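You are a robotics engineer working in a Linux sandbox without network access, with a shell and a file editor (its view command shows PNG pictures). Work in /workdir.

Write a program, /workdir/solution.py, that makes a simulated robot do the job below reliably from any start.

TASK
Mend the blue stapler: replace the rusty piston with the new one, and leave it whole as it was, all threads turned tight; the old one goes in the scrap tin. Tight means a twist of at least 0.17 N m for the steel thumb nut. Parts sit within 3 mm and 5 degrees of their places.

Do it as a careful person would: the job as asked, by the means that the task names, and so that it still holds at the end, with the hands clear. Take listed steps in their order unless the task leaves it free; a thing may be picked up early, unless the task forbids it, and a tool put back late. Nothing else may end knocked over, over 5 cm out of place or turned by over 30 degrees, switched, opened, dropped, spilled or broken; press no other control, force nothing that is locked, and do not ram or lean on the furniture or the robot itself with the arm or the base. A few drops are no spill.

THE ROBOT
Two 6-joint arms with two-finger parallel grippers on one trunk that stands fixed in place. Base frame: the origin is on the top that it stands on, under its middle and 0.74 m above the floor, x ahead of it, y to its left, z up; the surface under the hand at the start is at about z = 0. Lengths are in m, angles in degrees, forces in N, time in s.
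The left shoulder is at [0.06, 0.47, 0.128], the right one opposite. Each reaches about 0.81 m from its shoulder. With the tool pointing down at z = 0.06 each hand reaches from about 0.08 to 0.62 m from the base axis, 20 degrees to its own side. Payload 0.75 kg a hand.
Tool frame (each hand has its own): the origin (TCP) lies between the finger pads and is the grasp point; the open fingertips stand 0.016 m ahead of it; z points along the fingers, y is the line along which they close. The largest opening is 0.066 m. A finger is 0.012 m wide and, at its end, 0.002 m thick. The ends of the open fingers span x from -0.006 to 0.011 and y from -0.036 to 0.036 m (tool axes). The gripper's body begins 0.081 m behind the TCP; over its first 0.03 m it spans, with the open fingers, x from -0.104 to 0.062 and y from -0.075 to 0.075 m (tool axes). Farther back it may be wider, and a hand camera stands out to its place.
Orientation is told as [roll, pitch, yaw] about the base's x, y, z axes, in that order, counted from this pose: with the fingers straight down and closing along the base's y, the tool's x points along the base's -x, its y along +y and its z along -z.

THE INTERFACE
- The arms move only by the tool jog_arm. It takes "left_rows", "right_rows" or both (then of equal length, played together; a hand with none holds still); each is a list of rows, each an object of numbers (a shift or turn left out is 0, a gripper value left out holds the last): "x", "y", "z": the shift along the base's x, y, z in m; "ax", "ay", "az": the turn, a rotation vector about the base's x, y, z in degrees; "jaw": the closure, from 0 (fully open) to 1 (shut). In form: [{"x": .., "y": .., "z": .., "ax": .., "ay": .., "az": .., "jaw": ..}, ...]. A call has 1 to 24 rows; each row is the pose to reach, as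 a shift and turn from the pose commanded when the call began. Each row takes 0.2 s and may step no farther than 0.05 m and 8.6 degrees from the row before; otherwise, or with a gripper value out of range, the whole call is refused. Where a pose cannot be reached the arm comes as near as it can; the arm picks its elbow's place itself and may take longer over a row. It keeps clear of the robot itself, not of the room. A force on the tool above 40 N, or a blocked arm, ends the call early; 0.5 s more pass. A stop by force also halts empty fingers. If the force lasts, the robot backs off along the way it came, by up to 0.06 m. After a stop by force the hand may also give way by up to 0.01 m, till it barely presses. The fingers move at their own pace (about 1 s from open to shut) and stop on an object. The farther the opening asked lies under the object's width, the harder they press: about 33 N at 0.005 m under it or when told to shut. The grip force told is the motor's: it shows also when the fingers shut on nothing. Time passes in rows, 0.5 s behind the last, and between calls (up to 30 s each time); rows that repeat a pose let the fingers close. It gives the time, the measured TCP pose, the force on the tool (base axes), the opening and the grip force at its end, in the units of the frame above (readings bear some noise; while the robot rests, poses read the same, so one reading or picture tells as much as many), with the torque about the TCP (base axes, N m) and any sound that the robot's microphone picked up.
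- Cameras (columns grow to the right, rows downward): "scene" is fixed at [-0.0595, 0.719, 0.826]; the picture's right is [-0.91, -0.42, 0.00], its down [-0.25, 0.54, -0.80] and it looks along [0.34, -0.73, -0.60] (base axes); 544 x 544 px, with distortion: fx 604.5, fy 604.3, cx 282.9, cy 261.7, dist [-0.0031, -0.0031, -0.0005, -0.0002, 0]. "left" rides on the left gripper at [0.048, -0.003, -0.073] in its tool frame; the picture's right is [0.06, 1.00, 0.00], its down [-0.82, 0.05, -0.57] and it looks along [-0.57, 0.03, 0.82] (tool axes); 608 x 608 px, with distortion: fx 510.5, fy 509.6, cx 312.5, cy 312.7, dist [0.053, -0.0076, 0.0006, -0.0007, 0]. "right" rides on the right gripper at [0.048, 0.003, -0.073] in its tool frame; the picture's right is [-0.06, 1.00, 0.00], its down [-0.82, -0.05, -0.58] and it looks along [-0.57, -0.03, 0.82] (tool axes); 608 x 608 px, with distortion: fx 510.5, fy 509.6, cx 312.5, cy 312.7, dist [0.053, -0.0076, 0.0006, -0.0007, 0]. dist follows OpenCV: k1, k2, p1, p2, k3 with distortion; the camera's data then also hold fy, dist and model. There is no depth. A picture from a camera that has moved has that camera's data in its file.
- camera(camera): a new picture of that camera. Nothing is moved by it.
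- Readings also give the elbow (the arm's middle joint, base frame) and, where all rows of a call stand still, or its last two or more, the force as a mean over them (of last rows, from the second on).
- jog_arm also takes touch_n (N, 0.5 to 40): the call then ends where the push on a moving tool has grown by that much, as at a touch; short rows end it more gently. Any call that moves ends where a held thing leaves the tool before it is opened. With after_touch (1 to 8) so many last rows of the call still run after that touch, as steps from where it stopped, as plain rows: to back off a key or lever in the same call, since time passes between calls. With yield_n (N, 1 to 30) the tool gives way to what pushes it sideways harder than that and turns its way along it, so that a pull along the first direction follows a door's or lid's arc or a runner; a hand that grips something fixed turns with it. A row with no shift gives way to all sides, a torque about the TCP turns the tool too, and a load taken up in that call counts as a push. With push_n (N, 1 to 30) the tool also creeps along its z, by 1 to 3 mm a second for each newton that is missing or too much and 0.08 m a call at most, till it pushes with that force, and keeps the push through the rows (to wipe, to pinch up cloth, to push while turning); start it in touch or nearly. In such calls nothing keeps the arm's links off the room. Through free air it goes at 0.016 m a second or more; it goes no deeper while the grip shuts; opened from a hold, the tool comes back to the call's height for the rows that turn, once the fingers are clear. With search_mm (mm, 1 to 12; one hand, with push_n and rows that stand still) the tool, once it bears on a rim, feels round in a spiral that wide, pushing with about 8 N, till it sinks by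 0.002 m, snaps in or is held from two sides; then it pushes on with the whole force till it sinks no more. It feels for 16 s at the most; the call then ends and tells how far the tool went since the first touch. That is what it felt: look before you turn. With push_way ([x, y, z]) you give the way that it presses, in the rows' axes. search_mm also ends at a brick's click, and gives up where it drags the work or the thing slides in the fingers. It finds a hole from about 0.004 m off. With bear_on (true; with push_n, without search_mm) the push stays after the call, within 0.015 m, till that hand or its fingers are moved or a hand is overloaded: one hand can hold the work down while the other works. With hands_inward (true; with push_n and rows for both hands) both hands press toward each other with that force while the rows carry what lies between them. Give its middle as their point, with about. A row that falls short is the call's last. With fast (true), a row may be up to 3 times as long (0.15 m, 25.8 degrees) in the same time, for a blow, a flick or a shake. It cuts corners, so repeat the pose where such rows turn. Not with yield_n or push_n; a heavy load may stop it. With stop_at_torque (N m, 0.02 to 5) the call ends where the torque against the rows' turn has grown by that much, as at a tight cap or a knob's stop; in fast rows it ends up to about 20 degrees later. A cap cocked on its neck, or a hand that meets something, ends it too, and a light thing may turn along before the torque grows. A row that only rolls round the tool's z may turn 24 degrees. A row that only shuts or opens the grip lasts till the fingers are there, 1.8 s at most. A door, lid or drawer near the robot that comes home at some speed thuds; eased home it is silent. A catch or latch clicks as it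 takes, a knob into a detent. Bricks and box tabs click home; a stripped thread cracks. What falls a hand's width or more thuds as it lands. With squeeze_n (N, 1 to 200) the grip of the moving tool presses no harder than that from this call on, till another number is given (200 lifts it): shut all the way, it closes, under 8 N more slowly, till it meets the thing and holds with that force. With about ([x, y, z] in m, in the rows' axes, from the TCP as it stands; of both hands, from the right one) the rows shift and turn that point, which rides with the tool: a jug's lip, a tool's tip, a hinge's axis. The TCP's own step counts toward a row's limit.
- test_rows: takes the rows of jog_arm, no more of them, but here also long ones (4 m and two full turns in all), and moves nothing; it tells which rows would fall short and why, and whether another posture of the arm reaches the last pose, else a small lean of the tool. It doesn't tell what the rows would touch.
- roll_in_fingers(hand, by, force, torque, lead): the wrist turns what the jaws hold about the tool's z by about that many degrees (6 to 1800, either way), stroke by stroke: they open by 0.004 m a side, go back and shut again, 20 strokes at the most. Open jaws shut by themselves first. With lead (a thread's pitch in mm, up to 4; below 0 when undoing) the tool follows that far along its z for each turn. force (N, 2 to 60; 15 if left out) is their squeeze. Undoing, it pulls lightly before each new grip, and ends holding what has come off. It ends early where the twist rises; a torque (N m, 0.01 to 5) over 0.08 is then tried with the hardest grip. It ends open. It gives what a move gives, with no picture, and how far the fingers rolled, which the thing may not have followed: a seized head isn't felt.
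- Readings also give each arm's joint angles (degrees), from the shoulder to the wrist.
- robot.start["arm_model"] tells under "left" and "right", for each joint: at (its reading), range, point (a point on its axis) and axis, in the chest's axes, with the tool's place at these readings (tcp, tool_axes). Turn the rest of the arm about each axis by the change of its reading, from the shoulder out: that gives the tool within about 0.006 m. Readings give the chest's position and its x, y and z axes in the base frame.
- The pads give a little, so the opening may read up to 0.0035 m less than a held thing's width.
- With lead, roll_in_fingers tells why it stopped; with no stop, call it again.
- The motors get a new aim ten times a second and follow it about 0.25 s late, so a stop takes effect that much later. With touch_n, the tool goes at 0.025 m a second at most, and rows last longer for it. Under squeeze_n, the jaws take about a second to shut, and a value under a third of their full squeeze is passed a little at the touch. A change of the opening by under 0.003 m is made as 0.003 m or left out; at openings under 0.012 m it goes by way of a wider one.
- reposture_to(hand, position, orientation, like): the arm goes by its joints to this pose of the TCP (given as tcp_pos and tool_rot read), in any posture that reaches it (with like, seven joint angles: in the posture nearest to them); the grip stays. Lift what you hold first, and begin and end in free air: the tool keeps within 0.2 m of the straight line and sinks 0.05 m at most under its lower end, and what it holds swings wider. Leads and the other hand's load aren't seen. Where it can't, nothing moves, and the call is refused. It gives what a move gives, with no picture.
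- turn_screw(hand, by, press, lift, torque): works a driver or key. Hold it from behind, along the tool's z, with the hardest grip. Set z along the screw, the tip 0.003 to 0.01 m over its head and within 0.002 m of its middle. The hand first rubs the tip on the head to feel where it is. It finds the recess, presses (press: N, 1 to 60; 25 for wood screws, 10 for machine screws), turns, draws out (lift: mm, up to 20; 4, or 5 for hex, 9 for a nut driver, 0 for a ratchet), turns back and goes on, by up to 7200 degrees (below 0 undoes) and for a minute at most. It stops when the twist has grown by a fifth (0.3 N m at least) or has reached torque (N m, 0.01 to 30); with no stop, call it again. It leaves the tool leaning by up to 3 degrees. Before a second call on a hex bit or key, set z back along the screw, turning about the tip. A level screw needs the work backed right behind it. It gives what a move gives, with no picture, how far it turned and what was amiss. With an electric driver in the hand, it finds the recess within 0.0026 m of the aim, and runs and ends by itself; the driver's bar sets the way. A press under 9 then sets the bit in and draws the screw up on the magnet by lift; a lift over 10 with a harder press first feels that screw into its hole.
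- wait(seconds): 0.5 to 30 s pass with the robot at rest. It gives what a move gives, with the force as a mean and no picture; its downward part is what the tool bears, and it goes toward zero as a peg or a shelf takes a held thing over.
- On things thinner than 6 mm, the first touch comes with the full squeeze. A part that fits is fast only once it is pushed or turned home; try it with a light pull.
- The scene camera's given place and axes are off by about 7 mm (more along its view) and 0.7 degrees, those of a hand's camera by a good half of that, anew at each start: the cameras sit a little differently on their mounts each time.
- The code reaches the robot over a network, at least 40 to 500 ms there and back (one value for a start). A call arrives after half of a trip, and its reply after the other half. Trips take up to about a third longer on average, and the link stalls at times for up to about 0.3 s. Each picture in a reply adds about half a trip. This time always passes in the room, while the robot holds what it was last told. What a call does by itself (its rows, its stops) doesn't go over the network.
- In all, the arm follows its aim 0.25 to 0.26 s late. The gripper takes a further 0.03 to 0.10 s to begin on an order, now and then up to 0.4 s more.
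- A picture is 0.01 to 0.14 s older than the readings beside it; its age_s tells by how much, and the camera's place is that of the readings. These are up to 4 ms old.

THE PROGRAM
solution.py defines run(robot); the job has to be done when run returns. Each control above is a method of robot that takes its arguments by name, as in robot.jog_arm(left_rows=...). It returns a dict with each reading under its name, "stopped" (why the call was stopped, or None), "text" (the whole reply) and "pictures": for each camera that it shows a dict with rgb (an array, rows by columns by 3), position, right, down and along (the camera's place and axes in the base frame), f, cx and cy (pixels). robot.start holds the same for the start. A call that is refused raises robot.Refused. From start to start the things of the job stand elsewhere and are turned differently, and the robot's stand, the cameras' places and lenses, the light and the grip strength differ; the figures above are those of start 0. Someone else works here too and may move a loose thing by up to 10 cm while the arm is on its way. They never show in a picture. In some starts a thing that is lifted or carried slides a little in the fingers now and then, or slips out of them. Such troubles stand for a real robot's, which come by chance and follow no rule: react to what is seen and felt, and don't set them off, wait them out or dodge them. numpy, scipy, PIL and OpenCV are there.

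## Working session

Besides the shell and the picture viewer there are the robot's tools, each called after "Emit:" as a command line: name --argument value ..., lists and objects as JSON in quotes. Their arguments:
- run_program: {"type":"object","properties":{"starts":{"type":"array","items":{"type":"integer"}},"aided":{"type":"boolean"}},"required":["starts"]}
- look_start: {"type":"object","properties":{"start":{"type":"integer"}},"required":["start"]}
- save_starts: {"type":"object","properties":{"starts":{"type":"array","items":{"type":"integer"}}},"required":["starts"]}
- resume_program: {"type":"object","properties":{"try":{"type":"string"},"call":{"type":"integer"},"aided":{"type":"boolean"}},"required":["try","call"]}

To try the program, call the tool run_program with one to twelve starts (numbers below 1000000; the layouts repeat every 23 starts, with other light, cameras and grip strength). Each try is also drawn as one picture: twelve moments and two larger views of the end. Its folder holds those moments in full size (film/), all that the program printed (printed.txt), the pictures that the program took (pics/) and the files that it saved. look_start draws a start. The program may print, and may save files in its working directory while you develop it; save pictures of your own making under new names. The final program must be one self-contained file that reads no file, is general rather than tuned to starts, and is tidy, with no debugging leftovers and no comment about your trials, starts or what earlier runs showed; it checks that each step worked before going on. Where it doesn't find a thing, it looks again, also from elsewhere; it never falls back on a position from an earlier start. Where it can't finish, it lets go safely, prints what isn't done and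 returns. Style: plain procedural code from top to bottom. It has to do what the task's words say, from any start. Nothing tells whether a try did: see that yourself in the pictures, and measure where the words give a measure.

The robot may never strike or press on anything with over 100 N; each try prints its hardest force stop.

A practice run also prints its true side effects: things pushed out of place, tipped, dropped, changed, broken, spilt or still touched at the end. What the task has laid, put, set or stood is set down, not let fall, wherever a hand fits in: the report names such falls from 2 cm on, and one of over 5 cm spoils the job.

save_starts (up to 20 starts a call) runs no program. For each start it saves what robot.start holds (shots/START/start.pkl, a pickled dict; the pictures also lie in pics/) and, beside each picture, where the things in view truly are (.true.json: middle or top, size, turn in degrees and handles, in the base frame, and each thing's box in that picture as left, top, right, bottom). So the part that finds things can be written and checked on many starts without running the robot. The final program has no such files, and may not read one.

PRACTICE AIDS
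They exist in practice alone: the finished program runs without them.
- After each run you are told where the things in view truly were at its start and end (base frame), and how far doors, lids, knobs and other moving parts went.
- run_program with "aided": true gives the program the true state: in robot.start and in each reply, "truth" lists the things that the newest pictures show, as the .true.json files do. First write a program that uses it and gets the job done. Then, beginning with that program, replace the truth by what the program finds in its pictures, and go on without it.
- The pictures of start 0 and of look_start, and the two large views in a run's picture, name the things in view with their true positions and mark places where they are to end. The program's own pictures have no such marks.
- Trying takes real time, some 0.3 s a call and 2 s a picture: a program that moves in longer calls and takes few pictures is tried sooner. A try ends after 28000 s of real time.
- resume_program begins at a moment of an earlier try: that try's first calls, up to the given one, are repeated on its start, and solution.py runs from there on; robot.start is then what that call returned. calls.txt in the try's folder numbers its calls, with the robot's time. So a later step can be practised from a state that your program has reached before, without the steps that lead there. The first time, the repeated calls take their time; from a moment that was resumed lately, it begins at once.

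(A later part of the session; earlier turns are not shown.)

```bash
cd /workdir; for R in $(ls -d runs/* | tail -1); do cut -c1-250 $R/printed.txt | grep -v "0.064, 0.188" | grep -v "moved\|CHECK\|back" | sed 's/ q .*//' ; done
```

```text
look  # 147 True [1.   1.   0.89 0.33 0.  ] [74. 43. 66. 61.  0.] d [ 0.93 -0.01 -0.4 ]
[-0.33 -0.78  0.33]
    T steel thumb nut [0.369, 0.003, 0.194] -175.0 0 [0.025, 0.025, 0.014]
   settle 1.4/-9.7/4.3 1.0/-1.8/2.2 1.2/2.0/1.6 0.7/4.1/1.1 0.7/3.7/0.9 1.0/2.5/0.9 0.9/0.2/0.9 [-0.01 -1.42 -0.58  0.12  0.1   0.05]
shut #155 t170 p [ -2.3  31.8 207.5] tilt [5.7 9.5] yaw -135.7 w 24.8 g 11.0 F [-0.5, -1.7, -0.1] M [-0.06, 0.0, -0.02] lead [ 0.04 -0.9  -0.42  0.01 -0.05 -0.01]
turned #156 t174 p [ -1.3  32.4 206.2] tilt [5.9 9.7] yaw -104.4 w 24.0 g 12.9 F [3.2, 3.3, 2.7] M [0.01, 0.01, 0.0] lead [ 0.09 -0.95 -0.44  0.01  0.26  0.81]
    T steel thumb nut [0.369, 0.004, 0.193] -137.0 0 [0.025, 0.025, 0.014]
   settle 1.4/0.7/0.8 0.7/-1.6/0.8 0.7/-2.3/0.6 0.7/-2.2/0.6 0.2/1.2/0.1 [-0.02 -1.36 -0.36  0.07 -0.01 -0.01]
shut #165 t185 p [ -2.4  31.9 205.5] tilt [5.7 8.6] yaw -136.6 w 24.4 g 12.2 F [-3.1, -4.1, -0.5] M [0.08, -0.05, 0.03] lead [-0.12 -0.84 -0.19  0.17 -0.12  0.01]
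turned #166 t189 p [ -1.6  32.7 203.4] tilt [5.7 8.8] yaw -105.3 w 24.4 g 11.9 F [2.9, 6.3, 2.7] M [-0.09, 0.03, 0.03] lead [-0.06 -1.   -0.16  0.06  0.13  0.91]
    T steel thumb nut [0.369, 0.004, 0.192] -110.0 0 [0.025, 0.025, 0.014]
   settle 0.2/3.5/0.3 0.3/0.6/0.3 [-0.   -1.22 -0.47  0.06  0.09  0.07]
shut #172 t198 p [ -2.3  32.1 204.6] tilt [5.7 8.8] yaw -136.5 w 24.0 g 12.6 F [-3.1, -3.3, -0.4] M [0.02, -0.07, -0.03] lead [-0.1  -0.78 -0.27  0.03 -0.05  0.07]
turned #173 t202 p [ -1.3  33.3 202.1] tilt [5.6 8.9] yaw -105.3 w 24.0 g 12.9 F [4.2, 5.5, 9.0] M [-0.12, 0.07, 0.02] lead [-0.04 -1.19  0.14 -0.09  0.01  0.77]
    T steel thumb nut [0.369, 0.004, 0.191] -75.0 0 [0.025, 0.025, 0.014]
   settle 0.7/2.5/0.2 0.7/-0.4/0.2 [ 0.02 -1.42 -0.35  0.02  0.04  0.09]
shut #179 t210 p [ -1.8  32.4 205.4] tilt [5.7 8.8] yaw -136.2 w 24.4 g 11.5 F [-6.3, -8.5, 0.1] M [0.11, -0.04, 0.0] lead [-0.1  -0.99  0.05  0.12 -0.21  0.08]
turned #180 t214 p [ -1.4  32.7 204.2] tilt [5.7 8.8] yaw -105.1 w 24.0 g 13.2 F [0.6, 2.9, 3.7] M [-0.06, 0.07, 0.09] lead [-0.06 -1.13  0.22  0.03 -0.22  0.78]
    T steel thumb nut [0.369, 0.004, 0.19] -48.0 0 [0.025, 0.025, 0.014]
   settle 1.3/0.8/0.1 0.3/-0.1/0.3 [ 0.03 -1.47 -0.31  0.    0.    0.15]
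shut #186 t222 p [ -2.6  31.6 205. ] tilt [5.5 8.4] yaw -136.5 w 24.4 g 13.0 F [-5.6, -9.9, 0.6] M [0.13, -0.05, 0.04] lead [-0.11 -1.    0.16  0.11 -0.37  0.13]
turned #187 t226 p [ -1.4  32.5 201.2] tilt [5.5 8.6] yaw -105.4 w 24.0 g 12.1 F [4.4, 5.5, 4.7] M [-0.09, 0.02, 0.01] lead [ 0.01 -1.11 -0.22 -0.1   0.22  0.9 ]
    T steel thumb nut [0.369, 0.004, 0.189] -28.0 0 [0.025, 0.025, 0.014]
   settle 1.0/3.0/0.7 0.4/2.9/0.4 0.5/0.3/0.0 [ 0.04 -1.39 -0.45 -0.01  0.13  0.14]
shut #194 t234 p [ -3.5  30.6 203. ] tilt [5.7 8.5] yaw -136.7 w 24.0 g 12.0 F [-4.7, -6.6, -0.4] M [0.12, -0.08, 0.01] lead [-0.11 -0.57 -0.71  0.07  0.05  0.09]
turned #195 t238 p [ -2.   32.2 200.8] tilt [5.7 8.8] yaw -105.5 w 24.0 g 12.7 F [0.4, 2.2, -0.2] M [0.03, -0.06, -0.01] lead [-0.02 -0.99 -0.24 -0.08  0.25  0.84]
    T steel thumb nut [0.368, 0.003, 0.189] -1.0 0 [0.025, 0.025, 0.014]
    T steel thumb nut [0.369, -0.065, 0.188] -90.0 0 [0.025, 0.025, 0.014]
   settle 0.4/3.9/0.2 0.5/3.7/0.3 0.6/0.2/0.2 [ 0.04 -1.56 -0.51 -0.02  0.09  0.14]
shut #202 t247 p [ -2.9  31.8 200.7] tilt [5.8 8.7] yaw -136.8 w 24.4 g 12.9 F [-0.8, -2.1, -1.7] M [0.14, -0.14, -0.03] lead [-0.1  -0.99 -0.81  0.09  0.39  0.09]
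   ! 203 jog_arm 250.8 ['stopped in row 12 (right hand): the torque grew by the amount asked; the commanded pose is now the measured one']
turned #203 t251 p [ -4.9  32.4 201.8] tilt [5.4 8.7] yaw -7.5 w 24.8 g 13.9 F [0.8, 2.1, 4.7] M [-0.06, 0.09, -0.09] lead [0. 0. 0. 0. 0. 0.]
    T steel thumb nut [0.368, 0.003, 0.188] 165.0 0 [0.025, 0.025, 0.014]
    T steel thumb nut [0.369, -0.065, 0.188] -90.0 0 [0.025, 0.025, 0.014]
hard #206 t253 p [ -5.1  32.4 201.9] tilt [5.4 8.8] yaw -7.0 w 24.4 g 31.7 F [-0.8, 0.8, 1.9] M [-0.24, 0.08, -0.13] lead [ 0.04  0.02 -0.04 -0.1   0.04  0.52]
tight #207 t254 p [ -5.1  32.4 202. ] tilt [5.6 8.7] yaw -8.2 w 24.4 g 31.6 F [-1.0, -0.2, -0.6] M [-0.27, 0.03, 0.27] lead [-0.04  0.09 -0.16  0.1   0.13  2.28]
    T steel thumb nut [0.368, 0.003, 0.188] 164.0 0 [0.025, 0.025, 0.014]
    T steel thumb nut [0.369, -0.065, 0.188] -90.0 0 [0.025, 0.025, 0.014]
tight #210 t256 p [ -5.1  32.6 201.9] tilt [5.7 8.7] yaw -11.0 w 24.4 g 32.5 F [1.0, 4.6, 8.8] M [-0.41, 0.0, 0.29] lead [-0.1   0.14 -0.27  0.26  0.27  2.42]
tight #211 t256 p [ -5.5  32.8 201.8] tilt [5.8 8.7] yaw -14.1 w 24.4 g 32.0 F [-5.0, -4.6, -2.2] M [-0.14, -0.12, 0.3] lead [-0.17  0.17 -0.34  0.31  0.31  2.24]
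tight #212 t257 p [ -6.   33.  201.7] tilt [5.7 8.7] yaw -17.6 w 24.0 g 31.2 F [-2.0, -1.3, -0.6] M [-0.23, 0.04, 0.1] lead [-0.2   0.2  -0.43  0.24  0.35  1.65]
    T steel thumb nut [0.368, 0.003, 0.188] 160.0 0 [0.025, 0.025, 0.014]
    T steel thumb nut [0.369, -0.065, 0.188] -90.0 0 [0.025, 0.025, 0.014]
tight #215 t259 p [ -6.7  33.9 201.7] tilt [5.9 8.7] yaw -20.7 w 24.0 g 30.0 F [-2.0, 0.8, 0.1] M [-0.26, 0.11, 0.11] lead [-0.37  0.17 -0.36  0.43  0.41  1.38]
tight #216 t260 p [ -7.1  34.3 201.8] tilt [5.7 8.6] yaw -23.2 w 23.6 g 29.8 F [-2.5, -0.7, -0.4] M [-0.28, 0.04, 0.17] lead [-0.39 -0.17  0.28  0.33 -0.08  1.8 ]
tight #217 t261 p [ -7.5  34.8 201.8] tilt [5.9 8.5] yaw -26.1 w 23.6 g 29.3 F [0.0, 3.1, 0.0] M [-0.26, 0.07, 0.19] lead [-0.55 -0.18  0.29  0.6  -0.04  1.76]
    T steel thumb nut [0.368, 0.003, 0.188] 160.0 0 [0.025, 0.025, 0.014]
    T steel thumb nut [0.369, -0.065, 0.188] -90.0 0 [0.025, 0.025, 0.014]
tight #220 t263 p [ -8.3  35.8 201.8] tilt [5.8 8.7] yaw -29.7 w 22.4 g 25.8 F [-1.2, 3.6, 1.0] M [-0.23, 0.11, 0.02] lead [-0.61 -0.19  0.31  0.4   0.07  0.99]
tight #221 t264 p [ -9.3  36.5 202. ] tilt [5.8 8.8] yaw -32.2 w 21.6 g 29.7 F [0.5, 8.4, 7.7] M [-0.26, 0.15, 0.08] lead [-0.74 -0.08  0.13  0.42  0.24  1.32]
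tight #222 t265 p [-12.1  39.2 202.3] tilt [5.6 9.1] yaw -35.0 w 17.2 g 32.8 F [-3.3, 4.6, 0.0] M [-0.07, 0.13, 0.03] lead [-0.99 -0.22  0.42  0.06  0.25  1.11]
    T steel thumb nut [0.369, 0.003, 0.188] 160.0 0 [0.025, 0.025, 0.014]
    T steel thumb nut [0.369, -0.065, 0.188] -90.0 0 [0.025, 0.025, 0.014]
   ! 225 jog_arm 267.2 ['stopped in row 1 (right hand): the held thing left the tool; the commanded pose is now the measured one']
tight #225 t267 p [-15.8  40.9 203.1] tilt [5.3 9.2] yaw -35.3 w 0.0 g 22.4 F [2.4, 2.8, 1.5] M [-0.11, 0.04, 0.0] lead [0. 0. 0. 0. 0. 0.]
tight #226 t268 p [-16.3  40.4 203.2] tilt [5.3 8.9] yaw -37.8 w 0.0 g 22.3 F [-0.4, -0.1, 0.5] M [-0.1, 0.09, 0.03] lead [-0.04 -0.07  0.18  0.08 -0.33  0.43]
tight #227 t269 p [-16.4  41.5 202. ] tilt [5.4 9.2] yaw -40.4 w 0.0 g 22.3 F [0.7, 6.2, 8.0] M [-0.15, 0.08, 0.02] lead [-0.1   0.2  -0.6   0.07  0.48  0.69]
    T steel thumb nut [0.369, 0.003, 0.188] 160.0 0 [0.025, 0.025, 0.014]
    T steel thumb nut [0.369, -0.065, 0.188] -90.0 0 [0.025, 0.025, 0.014]
tight #230 t271 p [-16.7  40.7 204.8] tilt [5.4 9.1] yaw -43.5 w 0.0 g 22.6 F [-4.9, -8.2, -2.7] M [0.11, -0.04, 0.05] lead [-0.13  0.07  0.2   0.18 -0.28  0.56]
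```

```bash
cd /workdir; ls; ls src dev runs; wc -l src/* dev/*.py; cat src/10_head.py src/20_shapes.py
```

```text
__pycache__
dev
pics
runs
shots
solution.py
src
start0
tmp
tools_mont.py
dev:
__pycache__
an_err.py
an_fing.py
an_fric.py
an_steps.py
an_steps2.py
an_steps3.py
an_steps4.py
ba.py
ba2.py
build.py
common.py
core.py
fit_fing.py
geo0.py
harness.py
lib0.py
t_board.py
t_cal.py
t_mount.py

runs:
003_start0
004_start0
004_start13
005_start1
006_start2
007_start0
008_start0
008_start13
008_start5
009_start0
010_start0
011_start0
012_start0
012_start5
012_start7
013_start0
014_start0
015_start0
015_start13
016_start13

src:
10_head.py
20_shapes.py
30_match.py
40_arm.py
45_move.py
50_see.py
   76 src/10_head.py
   86 src/20_shapes.py
  176 src/30_match.py
   87 src/40_arm.py
  109 src/45_move.py
   89 src/50_see.py
   31 dev/an_err.py
   20 dev/an_fing.py
   21 dev/an_fric.py
   13 dev/an_steps.py
   13 dev/an_steps2.py
   14 dev/an_steps3.py
    9 dev/an_steps4.py
   33 dev/ba.py
  108 dev/ba2.py
    5 dev/build.py
   32 dev/common.py
   23 dev/core.py
   44 dev/fit_fing.py
   36 dev/geo0.py
   32 dev/harness.py
   81 dev/lib0.py
    6 dev/t_board.py
   19 dev/t_cal.py
   18 dev/t_mount.py
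 1181 total
"""Mend the blue stapler: change its piston and put it together again, with the right arm.

Lengths are in mm and angles in degrees, except where the robot is spoken to.
The hand camera is matched against the edges of the known things. That tells where they
are, and it calibrates the arm's joints and the camera's mount as the work goes on.
"""
import cv2
import numpy as np
from scipy.spatial import ConvexHull
from scipy.spatial.transform import Rotation

S = {}  # all that is known in this run
UP = np.array([0.0, 0.0, 1.0])


class Unfinished(Exception):
    """A step that could not be done."""


# ---------------------------------------------------------------- poses

def turn(vector):
    return cv2.Rodrigues(np.radians(np.asarray(vector, float)))[0]


def turn_of(matrix):
    return Rotation.from_matrix(matrix[:3, :3]).as_rotvec(degrees=True)


def pose(place=(0, 0, 0), axes=np.eye(3)):
    matrix = np.eye(4)
    matrix[:3, :3], matrix[:3, 3] = axes, place
    return matrix


def small(six):
    return pose(six[:3], turn(six[3:]))


def flat(x, y, yaw, z=0.0):
    return pose((x, y, z), turn((0, 0, yaw)))


def inverse(matrix):
    return pose(-matrix[:3, :3].T @ matrix[:3, 3], matrix[:3, :3].T)


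def apply(matrix, points):
    return np.asarray(points, float) @ matrix[:3, :3].T + matrix[:3, 3]


def shifted(matrix, shift):
    return pose(matrix[:3, 3] + shift, matrix[:3, :3])


def unit(vectors):
    return vectors / (np.linalg.norm(vectors, axis=-1, keepdims=True) + 1e-12)


def heading(matrix):
    return np.degrees(np.arctan2(matrix[1, 0], matrix[0, 0]))


def tilt(matrix):
    return np.degrees(np.arccos(np.clip(matrix[2, 2], -1, 1)))


def wrapped(angle, period=360.0):
    return (angle + period / 2) % period - period / 2


def tool_axes(yaw, lean=0.0, roll=0.0):
    """Fingers down and closing across the heading yaw, with the wrist leaning back by lean."""
    return turn((0, 0, yaw)) @ turn((0, -lean, 0)) @ turn((roll, 0, 0)) @ np.diag([-1.0, 1.0, -1.0])


# ---------------------------------------------------------------- shapes of the things

def line(a, b, step):
    """Samples along an edge: place, direction and spacing of each."""
    a, b = np.array(a, float), np.array(b, float)
    length = np.linalg.norm(b - a)
    count = max(int(length / step), 2)
    share = (np.arange(count)[:, None] + 1) / (count + 1)
    return np.c_[a + share * (b - a), np.tile((b - a) / length, (count, 1)), np.full(count, length / count)]


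def outline(corners, z, step):
    return np.vstack([line((*a, z), (*b, z), step) for a, b in zip(corners, np.roll(corners, -1, 0))])


def rim(radius, z, middle=(0, 0), step=1.5):
    count = max(int(2 * np.pi * radius / step), 12)
    angle = np.arange(count) * 2 * np.pi / count
    c, s, one = np.cos(angle), np.sin(angle), np.ones(count)
    return np.c_[middle[0] + radius * c, middle[1] + radius * s, z * one, -s, c, 0 * one,
                 2 * np.pi * radius / count * one]


def oblong(x0, x1, y0, y1):
    return np.array([(x0, y0), (x1, y0), (x1, y1), (x0, y1)], float)


def hull(points):
    """A convex solid: its planes and its corners."""
    found = ConvexHull(points)
    return np.unique(found.equations.round(6), axis=0), np.asarray(points, float)[found.vertices]


def prism(corners, z0, z1):
    return hull([(x, y, z) for x, y in corners for z in (z0, z1)])


def drum(radius, z0, z1, middle=(0, 0)):
    return prism(rim(radius, 0, middle, radius / 2.6)[:, :2], z0, z1)


def shape(edges=(), solids=(), rods=()):
    """Edges to match, solids that hide things, and upright rods (x, y, radius, z0, z1) seen by their flanks."""
    return {"edges": np.vstack([np.zeros((0, 7)), *edges]), "solids": list(solids), "rods": list(rods)}


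BOARD_TOP, BLOCK_TOP, HEAD_TOP, COVER_TOP, STUD_TOP = 12.0, 62.0, 157.0, 181.0, 193.0
STUDS = [(0.0, 34.0), (0.0, -34.0)]
HOLES = [(40.0, -259.0), (40.0, -331.0)]
QUARTER = [(26.0, 25.0), (23.3, 35.0), (16.0, 42.3), (6.0, 45.0)]
HALF = QUARTER + [(-x, y) for x, y in QUARTER[::-1]]
OVAL = np.array(HALF + [(-x, -y) for x, y in HALF])
STOPS = ([oblong(x - 5.7, x + 5.7, y - 9.7, y + 9.7) for x in (-62.5, 62.5) for y in (18.5, -128.5)]
         + [oblong(x - 9.7, x + 9.7, y - 5.7, y + 5.7) for x in (-18.6, 18.6) for y in (62.5, -172.5)])
BOARD_PLAN, BLOCK_PLAN, PLATE_PLAN = oblong(-170, 130, -390, 290), oblong(20, 60, -351, -239), oblong(-54.2, 54.2, -165, 55)

# The board and the stapler have their origin on the table, under the bore; y runs from the handle to the nose.
BOARD = shape(
    [outline(BOARD_PLAN, BOARD_TOP, 10), outline(BLOCK_PLAN, BLOCK_TOP, 3), rim(7.4, BLOCK_TOP, HOLES[1], 3)]
    + [outline(stop, 23.8, 3) for stop in STOPS],
    [prism(BLOCK_PLAN, BOARD_TOP, BLOCK_TOP)])
STAPLER = shape(
    [outline(PLATE_PLAN, 20.7, 6)],
    [prism(OVAL, 135, HEAD_TOP), drum(26, 65, 135), prism(oblong(-20, 20, -165, 0), 88, 132),
     prism(oblong(-13, 13, -185, 10), 21, 60), prism(oblong(-11, 11, -160, -130), 60, 90),
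     prism(oblong(-8, 8, -195, -165), 102, 118), prism(oblong(-28, 28, -120, -45), 21, 50)])
COVER = shape([outline(OVAL, 24, 2)], [prism(OVAL, 0, 24)])
NUT = shape([rim(11.9, 14.1), rim(3.25, 14.1)], [drum(12.3, 4, 14)])
PISTON = shape([rim(15.5, 53.1), rim(5, 84)], [drum(15.5, 42, 53), drum(5, 53, 84)], [(0, 0, 5, 56, 83)])


def finger_shape(side):
    """One finger of the shut hand, in the tool's frame."""
    mirror = np.array([1, side, 1])
    back, front = np.array([-1.6, 0, 16.3]), np.array([8.0, 0.1, 16.5])
    edges = [line(a * mirror, b * mirror, 2) for a, b in
             ((back, front), (back, np.array([-23.9, 6.3, -45])), (np.array([8.6, 2.4, 15]), np.array([16.4, 20.6, -25])))]
    body = np.array([(-2.2, -0.4, 16.8), (8.5, -0.4, 16.8), (-2.2, 2.5, 16.8), (9, 2.8, 16.8),
                     (-14, -0.4, -60), (30, -0.4, -60), (-14, 16, -60), (32, 16, -60)])
    slide = np.array([(x, y, z) for x in (-14, 18) for y in (3, 70) for z in (-70, -38)])
    return shape(edges), shape(solids=[hull(body * mirror), hull(slide * mirror)])


FINGER_EDGES, FINGER_BODIES = zip(finger_shape(-1), finger_shape(1))
```

```bash
cd /workdir; cat src/30_match.py src/40_arm.py
```

```text
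# ---------------------------------------------------------------- matching shapes to a picture

def camera_pose(picture):
    axes = Rotation.from_matrix(np.array([picture["right"], picture["down"], picture["along"]]).T).as_matrix()
    return pose(1000 * np.array(picture["position"]), axes)


def pixels(picture, points):
    """Where points given in the camera's frame show in its picture."""
    x, y = np.moveaxis(points[..., :2] / np.maximum(points[..., 2:], 1.0), -1, 0)
    k1, k2, p1, p2, k3 = picture.get("dist", np.zeros(5))
    r2 = np.minimum(x * x + y * y, 2.0)
    bulge = 1 + r2 * (k1 + r2 * (k2 + r2 * k3))
    u = x * bulge + 2 * p1 * x * y + p2 * (r2 + 2 * x * x)
    v = y * bulge + 2 * p2 * x * y + p1 * (r2 + 2 * y * y)
    return np.stack([picture["cx"] + picture["f"] * u, picture["cy"] + picture.get("fy", picture["f"]) * v], -1)


def inside(picture, spots, margin=5):
    height, width = picture["rgb"].shape[:2]
    return ((spots > margin) & (spots < np.array([width, height]) - 1 - margin)).all(-1)


def read_at(image, spots):
    grid = spots.reshape(-1, 2).astype(np.float32)
    count = len(grid)
    grid = np.resize(grid, (count // 1024 + 1, 1024, 2))
    values = cv2.remap(image, grid, None, cv2.INTER_LINEAR, borderMode=cv2.BORDER_REPLICATE)
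    return values.reshape(-1, *image.shape[2:])[:count].reshape(spots.shape[:-1] + image.shape[2:])


def hidden(points, things):
    """Which points the things hide from the camera; all in the camera's frame."""
    covered = np.zeros(len(points), bool)
    for form, place in things:
        back = inverse(place)
        local, eye = apply(back, points), back[:3, 3]
        for planes, _ in form["solids"]:
            at_point = local @ planes[:, :3].T + planes[:, 3] + 0.4
            rise = planes[:, :3] @ eye + planes[:, 3] + 0.4 - at_point
            cut = -at_point / np.where(np.abs(rise) < 1e-9, 1e-9, rise)
            enters = np.where(rise <= -1e-9, cut, 0).max(1).clip(0)
            leaves = np.where(rise > -1e-9, cut, 1).min(1).clip(max=1)
            covered |= enters < leaves
    return covered


def edges_seen(form, place):
    """A shape's edges together with the flanks of its rods as the camera sees them."""
    edges, eye = [form["edges"]], inverse(place)[:3, 3]
    for x, y, radius, z0, z1 in form["rods"]:
        away = np.hypot(eye[0] - x, eye[1] - y)
        if away > 1.5 * radius:
            for side in (-1, 1):
                angle = np.arctan2(eye[1] - y, eye[0] - x) + side * np.arccos(radius / away)
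                foot = (x + radius * np.cos(angle), y + radius * np.sin(angle))
                edges.append(line((*foot, z0), (*foot, z1), 1.5))
    return np.vstack(edges)


def samples(picture, forms, places, blockers):
    """The edge samples in view: whose they are, their own place, pixel, normal and weight."""
    edges = [edges_seen(form, place) for form, place in zip(forms, places)]
    owner = np.concatenate([np.full(len(e), i) for i, e in enumerate(edges)])
    points = np.vstack([apply(place, e[:, :3]) for e, place in zip(edges, places)])
    along = np.vstack([e[:, 3:6] @ place[:3, :3].T for e, place in zip(edges, places)])
    edges = np.vstack(edges)
    spots = pixels(picture, points)
    along = (pixels(picture, points + 0.1 * along) - spots) * 10 * edges[:, 6:]
    keep = (points[:, 2] > 20) & inside(picture, spots)
    keep[keep] = ~hidden(points[keep], list(zip(forms, places)) + blockers)
    normal = unit(along[keep])[:, ::-1] * (-1, 1)
    weight = np.minimum(np.linalg.norm(along[keep], axis=1) / 8, 1)
    return owner[keep], edges[keep, :3], spots[keep], normal, weight


def edge_maps(picture):
    """For each of eight directions, how far each pixel is from an edge of that direction."""
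    if "maps" not in picture:
        soft = cv2.GaussianBlur(np.sqrt(picture["rgb"].astype(np.float32) + 12) * 22, (0, 0), 1.3)
        gx, gy = cv2.Sobel(soft, cv2.CV_32F, 1, 0), cv2.Sobel(soft, cv2.CV_32F, 0, 1)
        found = cv2.Canny(gx.astype(np.int16), gy.astype(np.int16), 11, 22, L2gradient=True) > 0
        angle = np.degrees(np.arctan2(2 * (gx * gy).sum(2), (gx * gx - gy * gy).sum(2))) / 2
        picture["maps"] = np.array([
            cv2.distanceTransform(np.uint8(~(found & (np.abs(wrapped(angle - 22.5 * k, 180)) < 19))), cv2.DIST_L2, 3)
            for k in range(8)])
    return picture["maps"]


def closeness(picture, spots, normal, width):
    """From 0 to 1: how near each spot is to an edge that runs its way."""
    maps = edge_maps(picture)
    way = np.round(np.degrees(np.arctan2(normal[..., 1], normal[..., 0])) / 22.5).astype(int) % 8
    column = np.round(spots[..., 0]).astype(int).clip(0, maps.shape[2] - 1)
    row = np.round(spots[..., 1]).astype(int).clip(0, maps.shape[1] - 1)
    near = 1 / (1 + (maps[way, row, column] / width) ** 2)
    return np.where(inside(picture, spots, 0), near, 0.25)


def rough_step(picture, spots, normal, weight, slope):
    """Search, in units of the uncertainty, for the step that lays most samples on edges."""
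    some = slice(None, None, len(spots) // 220 + 1)
    spots, normal, weight, slope = spots[some], normal[some], weight[some], slope[some]
    _, size, ways = np.linalg.svd(slope.reshape(-1, slope.shape[2]), full_matrices=False)
    size = size / np.sqrt(len(spots))
    ways, size = ways[size > 0.5], size[size > 0.5]
    if not len(size) or size[0] < 1.3:
        return np.zeros(slope.shape[2])
    moves = (slope @ ways.T).reshape(-1, len(size)).T
    random = np.random.default_rng(0)
    tries = random.normal(size=(int(np.clip(150 * size[0], 600, 5000)), len(size))) * 1.3
    tries[0] = 0
    width = np.clip(size[0] / 4, 2, 8)
    for _ in range(7):
        near = closeness(picture, spots + (tries @ moves).reshape(len(tries), -1, 2), normal, width)
        score = near @ weight / weight.sum() - 0.004 * (tries ** 2).sum(1)
        best = tries[np.argsort(-score)[:40]]
        scatter = random.normal(size=(15 * len(best), len(size))) * np.minimum(0.7 * width / size, 0.6)
        tries = np.vstack([best, np.repeat(best, 15, 0) + scatter])
        width = max(0.7 * width, 1.5)
    return best[0] @ ways


def edge_offsets(picture, spots, normal, reach):
    """How far along its normal each sample is from the picture's edge, and whether there is one."""
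    if "soft" not in picture:
        picture["soft"] = cv2.GaussianBlur(picture["rgb"].astype(np.float32), (0, 0), 0.8)
    steps = np.arange(-reach - 1, reach + 1.1, 0.5)
    along = normal[:, ::-1] * (-1, 1)
    across = spots[:, None] + steps[:, None] * normal[:, None]
    colours = sum(read_at(picture["soft"], across + k * along[:, None]) for k in (-2, 0, 2)) / 3
    rise = np.linalg.norm(colours[:, 2:] - colours[:, :-2], axis=2)
    before, at, after, steps = rise[:, :-2], rise[:, 1:-1], rise[:, 2:], steps[2:-2]
    peak = (at >= before) & (at >= after) & (at > 1.5 + 0.012 * colours[:, 2:-2].mean(2))
    merit = peak * np.sqrt(at) * np.exp(-(steps / reach) ** 2)
    pick = np.arange(len(spots)), merit.argmax(1)
    bend = np.minimum(before[pick] - 2 * at[pick] + after[pick], -1e-6)
    return steps[pick[1]] + 0.25 * (before[pick] - after[pick]) / bend, peak[pick]


def match(picture, forms, places_at, mean, spread, blockers=(), rough=True, noise=1.5):
    """Adjust numbers (mean, with the covariance spread) till the shapes at places_at(numbers) fit the picture.

    Gives the numbers, their new covariance, and for each shape the share of its edges that fit and their amount.
    """
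    values, vectors = np.linalg.eigh(spread)
    root = vectors * np.sqrt(values.clip(1e-12))
    step, certainty = np.zeros(len(mean)), np.eye(len(mean))
    for reach in ([0, 0] if rough else []) + [4, 3, 2.5, 2, 2]:
        places = places_at(mean + root @ step)
        owner, points, spots, normal, weight = samples(picture, forms, places, list(blockers))
        if len(spots) < 8:
            return mean, spread, np.zeros(len(forms)), np.zeros(len(forms))
        slope = np.zeros((len(spots), 2, len(mean)))
        for k in range(len(mean)):
            nudged = np.array(places_at(mean + root @ step + 1e-3 * root[:, k]))[owner]
            moved = np.einsum("nij,nj->ni", nudged[:, :3, :3], points) + nudged[:, :3, 3]
            slope[:, :, k] = (pixels(picture, moved) - spots) / 1e-3
        if reach == 0:
            scale = 0.3 if step.any() else 1.0
            step = step + scale * rough_step(picture, spots, normal, weight, scale * slope)
            continue
        offset, found = edge_offsets(picture, spots, normal, reach)
        slope = np.einsum("ni,nik->nk", normal, slope)
        change = np.zeros(len(mean))
        for _ in range(4):
            miss = offset - slope @ change
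            trust = found * weight / (1 + (miss / (0.4 * reach)) ** 2) / noise ** 2
            certainty = np.eye(len(mean)) + slope.T @ (slope * trust[:, None])
            change = np.linalg.solve(certainty, slope.T @ (trust * offset) - step)
        step = step + change
    amount = np.bincount(owner, weight, len(forms))
    fitting = np.bincount(owner, weight * (found & (np.abs(miss) < 1.2)), len(forms))
    return mean + root @ step, root @ np.linalg.solve(certainty, root.T), fitting / (amount + 1e-9), amount


# ---------------------------------------------------------------- the arm's geometry

JOINTS = [0, 1, 3, 4, 5, 6]
# The calibration: joint zeros, camera mount, what those two miss nearby, the board, and the play of stapler and cover.
ZEROS, MOUNT, NEARBY, PLACE, PLAY, LID = (slice(a, b) for a, b in
                                          ((0, 6), (6, 12), (12, 18), (18, 21), (21, 24), (24, 27)))
DOUBT = np.array([1.2, 0.7, 0.7, 2.2, 1.0, 2.5, 3, 3, 7, 0.5, 0.5, 0.5, 0.7, 0.7, 0.7, 0.15, 0.15, 0.15,
                  12, 12, 1.2, 0.3, 0.3, 0.15, 0.2, 0.2, 0.3])


def learn_arm(start):
    model = start["arm_model"]["right"]
    chest = pose(1000 * np.array(start["chest position"]), np.array(start["chest axes"]).T)
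    S["rest"] = np.array(model["at"])[JOINTS]
    S["limits"] = np.array(model["range"])[JOINTS]
    S["pivots"] = apply(chest, 1000 * np.array(model["point"])[JOINTS])
    S["axes"] = unit(np.array(model["axis"])[JOINTS] @ chest[:3, :3].T)
    axes = Rotation.from_matrix(chest[:3, :3] @ np.array(model["tool_axes"]).T).as_matrix()
    S["tool"] = pose(apply(chest, 1000 * np.array(model["tcp"])), axes)
    S["mount"] = inverse(S["tool"]) @ camera_pose(start["pictures"]["right"])
    S["x"], S["spread"] = np.zeros(len(DOUBT)), np.diag(DOUBT ** 2)
    S["q"] = S["aim"] = S["rest"].copy()
    S["seen from"] = S["tool"]
    S["width"] = 1000 * start["right_width"]


def chain(q):
    """The tool's pose at these joint angles, with each joint's pivot and axis."""
    link, pivots, axes = np.eye(4), [], []
    for pivot, axis, angle in zip(S["pivots"], S["axes"], q - S["rest"]):
        pivots.append(apply(link, pivot))
        axes.append(link[:3, :3] @ axis)
        about = turn(axis * angle)
        link = link @ pose(pivot - about @ pivot, about)
    return link @ S["tool"], np.array(pivots), np.array(axes)


def angles_for(goal, q):
    """The joint angles near q that bring the tool to a pose, and by how much they miss it."""
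    for _ in range(40):
        tool, pivots, axes = chain(q)
        error = np.r_[goal[:3, 3] - tool[:3, 3], 3 * turn_of(goal @ inverse(tool))]
        if np.linalg.norm(error) < 0.002:
            break
        slope = np.c_[np.radians(np.cross(axes, tool[:3, 3] - pivots)), 3 * axes].T
        change = np.linalg.solve(slope.T @ slope + 0.002 * np.eye(6), slope.T @ error)
        q = q + change * min(1, 20 / np.abs(change).max())
    return q, np.linalg.norm(error)


def hand(x=None, q=None):
    """Where the tool truly is."""
    x = S["x"] if x is None else x
    tool = chain((S["q"] if q is None else q) + x[ZEROS])[0]
    return pose(tool[:3, 3] + x[NEARBY][:3], turn(x[NEARBY][3:]) @ tool[:3, :3])


def readings_for(goal, q=None):
    """The joint readings at which the tool truly has this pose, and by how much they miss it."""
    x = S["x"]
    goal = pose(goal[:3, 3] - x[NEARBY][:3], turn(-x[NEARBY][3:]) @ goal[:3, :3])
    q, miss = angles_for(goal, (S["q"] if q is None else q) + x[ZEROS])
    return q - x[ZEROS], miss


def lens(x=None):
    """The hand camera's true pose in the tool's frame."""
    return S["mount"] @ small((S["x"] if x is None else x)[MOUNT])


def board(x=None):
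    return flat(*(S["x"] if x is None else x)[PLACE])


def stapler(x=None):
    return board(x) @ flat(*(S["x"] if x is None else x)[PLAY])


def cover_seat(x=None):
    return stapler(x) @ flat(*(S["x"] if x is None else x)[LID], HEAD_TOP)


def fingers(x=None):
    """The poses of the two fingers in the camera's frame."""
    return [inverse(lens(x)) @ pose((0, side * S["width"] / 2, 0)) for side in (-1, 1)]
```

```bash
cd /workdir; cat src/45_move.py src/50_see.py
```

```text
# ---------------------------------------------------------------- moving

# A joint comes to rest short of its aim by what it gives under the load and by its friction.
GIVE = np.array([0.05, -1.3, 0.0, -0.08, -0.3, 0.05])
DRAG = np.array([0.13, 0.95, 0.3, 0.1, 0.15, 0.17])


def note(reply):
    """Take in the readings of a reply."""
    axes = Rotation.from_euler("xyz", reply["right_tool_rot"], degrees=True).as_matrix() @ tool_axes(0)
    read = pose(1000 * np.array(reply["right_tcp_pos"]), axes)
    S["q"] = angles_for(read, np.array(reply["right_joint angles"])[JOINTS])[0]
    S["width"], S["force"] = 1000 * reply["right_width"], np.array(reply["right_force"])
    return reply


def commanded():
    return chain(S["aim"])[0]


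def restate():
    """Tell the robot its aim outright, where it is not sure that both have the same one."""
    if S["unsure"]:
        aim = commanded()
        angles = Rotation.from_matrix(aim[:3, :3] @ tool_axes(0)).as_euler("xyz", degrees=True)
        note(S["robot"].reposture_to(hand="right", position=(aim[:3, 3] / 1000).tolist(), orientation=angles.tolist(),
                                     like=np.insert(S["q"], 2, 0).tolist()))
        S["unsure"] = False


def between(start, end, step=30.0, angle=7.0):
    """Evenly spaced poses on the straight way to end."""
    shift, about = end[:3, 3] - start[:3, 3], turn_of(end @ inverse(start))
    count = int(max(np.linalg.norm(shift) / step, np.linalg.norm(about) / angle)) + 1
    return [pose(start[:3, 3] + shift * k / count, turn(about * k / count) @ start[:3, :3]) for k in range(1, count + 1)]


def jog(poses, opening=None, **options):
    """One call through poses as the motors read them, with the jaws at an opening."""
    start = commanded()
    steps = [np.r_[(p[:3, 3] - start[:3, 3]) / 1000, turn_of(p @ inverse(start))] for p in poses]
    rows = [dict(zip(("x", "y", "z", "ax", "ay", "az"), step.tolist())) for step in steps]
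    if opening is not None:
        rows = [dict(row, jaw=float(np.clip(1 - opening / 66, 0, 1))) for row in rows]
    reply = note(S["robot"].jog_arm(right_rows=rows, **options))
    if reply["stopped"] or "push_n" in options:
        S["aim"], S["unsure"] = S["q"].copy(), True
    else:
        for p in poses:
            S["aim"] = angles_for(p, S["aim"])[0]
    return reply


def play(poses, opening=None, **options):
    """Go through poses in as many rows and calls as it takes, unless something stops the arm."""
    poses = [p for a, b in zip([commanded()] + poses, poses) for p in between(a, b, 45, 8)]
    for first in range(0, len(poses), 24):
        reply = jog(poses[first:first + 24], opening, **options)
        if reply["stopped"]:
            break
    return reply


def jaws(opening, **options):
    return jog([commanded()], opening, **options)


def pause(seconds=0.5):
    return note(S["robot"].wait(seconds=seconds))


def angles_along(goal):
    """The joint readings for a goal and the way that each joint turns last when going straight there."""
    q, way = S["q"], np.zeros(6)
    for place in between(hand(), goal):
        before, (q, miss) = q, readings_for(place, q)
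        way = np.clip(way + (q - before) / 0.3, -1, 1)
    if miss > 1 or (q < S["limits"][:, 0] + 1).any() or (q > S["limits"][:, 1] - 1).any():
        raise Unfinished("a place is out of reach")
    return q, way


def move(goal, opening=None, step=30.0, **options):
    """Go straight to a true pose."""
    q, way = angles_along(goal)
    end = chain(q + S["give"] + way * DRAG)[0]
    return play(between(commanded(), end, step) + [end], opening, **options)


def settle(goal, across=0.7, high=1.5, point=(0, 0, 16), rounds=14):
    """Work against the joints' friction till a point of the tool is where a goal puts it."""
    restate()
    for _ in range(rounds):
        error, twist = apply(goal, point) - apply(hand(), point), turn_of(goal @ inverse(hand()))
        S["trace"].append('%.1f/%.1f/%.1f'%(np.hypot(*error[:2]),error[2],np.linalg.norm(twist)))
        if np.hypot(*error[:2]) < across and abs(error[2]) < high and np.linalg.norm(twist) < 1.3:
            return True
        tool, pivots, axes = chain(S["q"])
        slope = np.c_[np.radians(np.cross(axes, apply(tool, point) - pivots)), axes].T
        weight = np.array([1, 1, 0.5 / high, 0.7, 0.7, 0.7])
        cost = np.array([0.1, 0.1 if abs(error[2]) > high else 30, 0.4, 0.2, 0.1, 0.1])
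        slope = slope * weight[:, None]
        need = np.linalg.solve(slope.T @ slope + np.diag(cost ** 2), slope.T @ (weight * np.r_[error, twist]))
        way, wanted = np.clip(need / 0.08, -1, 1), S["q"] + need
        play(2 * [chain(wanted + S["give"] + way * DRAG)[0]])
        S["give"] = S["give"] + np.clip(wanted - S["q"], -0.5, 0.5) * np.array([0.3, 0.8, 0.25, 0.3, 0.25, 0.3])
    return False


# ---------------------------------------------------------------- seeing

def plan_view(picture, camera, z, xs, ys):
    """The picture laid onto the plane at height z: colours and whether they are in view; rows run along x."""
    points = np.stack(np.broadcast_arrays(xs[:, None], ys[None, :], z), -1)
    local = apply(inverse(camera), points)
    spots = pixels(picture, local)
    return read_at(picture["rgb"].astype(np.float32), spots), inside(picture, spots, 1) & (local[..., 2] > 20)


def within(points, corners, margin=0.0):
    return ((points >= corners.min(0) - margin) & (points <= corners.max(0) + margin)).all(-1)


def find_board(picture, camera):
    """Place and heading of the brown board with the dark stapler on it, or None."""
    step, half = 6.0, 76
    xs, ys = np.arange(-400, 1100, step), np.arange(-950, 950, step)
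    colours, seen = plan_view(picture, camera, BOARD_TOP, xs, ys)
    warmth = (colours[..., 0] - colours[..., 2]) / (colours.sum(-1) + 30)
    brown = np.float32(np.clip((warmth - 0.04) / 0.1, -1, 1) * seen)
    grid = np.stack(np.meshgrid(*2 * [step * np.arange(-half, half + 1)], indexing="ij"), -1)
    best = (0.3, None)
    for yaw in np.arange(-180, 180, 2.0):
        local = grid @ turn((0, 0, yaw))[:2, :2]
        pattern = 2.0 * within(local, BOARD_PLAN) - within(local, BOARD_PLAN, 40) - 3.0 * within(local, PLATE_PLAN)
        score = cv2.matchTemplate(brown, np.float32(pattern / np.abs(pattern).sum()), cv2.TM_CCORR)
        row, column = np.unravel_index(score.argmax(), score.shape)
        if score.max() > best[0]:
            best = (score.max(), np.array([xs[row + half], ys[column + half], yaw]))
    if best[1] is None:
        return None
    return match(picture, [BOARD, STAPLER], lambda n: 2 * [inverse(camera @ small(n[3:])) @ flat(*n[:3])],
                 np.r_[best[1], np.zeros(6)], np.diag(np.array([9, 9, 1.5, 4, 4, 6, 0.4, 0.4, 0.4]) ** 2))[0][:3]


def snapshot():
    """A picture of the hand camera with the arm at rest. What was known of the nearby error fades with the way gone."""
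    pause()
    picture = S["robot"].camera(camera="right")["pictures"]["right"]
    drift()
    return picture


def drift():
    way = inverse(S["seen from"]) @ chain(S["q"])[0]
    kept = np.ones(len(DOUBT))
    kept[NEARBY] = np.exp(-np.linalg.norm(way[:3, 3]) / 150 - np.linalg.norm(turn_of(way)) / 40 - 0.02)
    S["x"], S["seen from"] = S["x"] * kept, chain(S["q"])[0]
    S["spread"] = S["spread"] * np.outer(kept, kept) + np.diag((1 - kept ** 2) * DOUBT ** 2)


def eye(x=None):
    """What takes places in the base frame to the hand camera's frame."""
    return inverse(hand(x) @ lens(x))


def fixtures(x=None):
    """The things whose places belong to the calibration, as shapes with their poses."""
    found = [(BOARD, board(x)), (STAPLER, stapler(x))]
    if S["cover on"]:
        found.append((COVER, cover_seat(x)))
    return found + [(NUT, stapler(x) @ flat(*STUDS[k], 0, COVER_TOP)) for k in S["nuts on"]]


def screens():
    """The fingers as they hide things from the hand camera."""
    return list(zip(FINGER_BODIES, fingers()))


def fit_fingers(picture):
    S["x"], S["spread"], share, _ = match(picture, FINGER_EDGES, fingers, S["x"], S["spread"])
    return share.min() > 0.5


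def fit_fixtures(picture):
    """Improve the calibration by a picture; tells whether it fitted."""
    def places_at(x):
        view = eye(x)
        return [view @ place for _, place in fixtures(x)]

    x, spread, share, amount = match(picture, [form for form, _ in fixtures()], places_at, S["x"], S["spread"], screens())
    S["fit"] = share, amount
    if amount.sum() < 20 or share @ amount / amount.sum() < 0.5:
        return False
    S["x"], S["spread"] = x, spread
    return True
```

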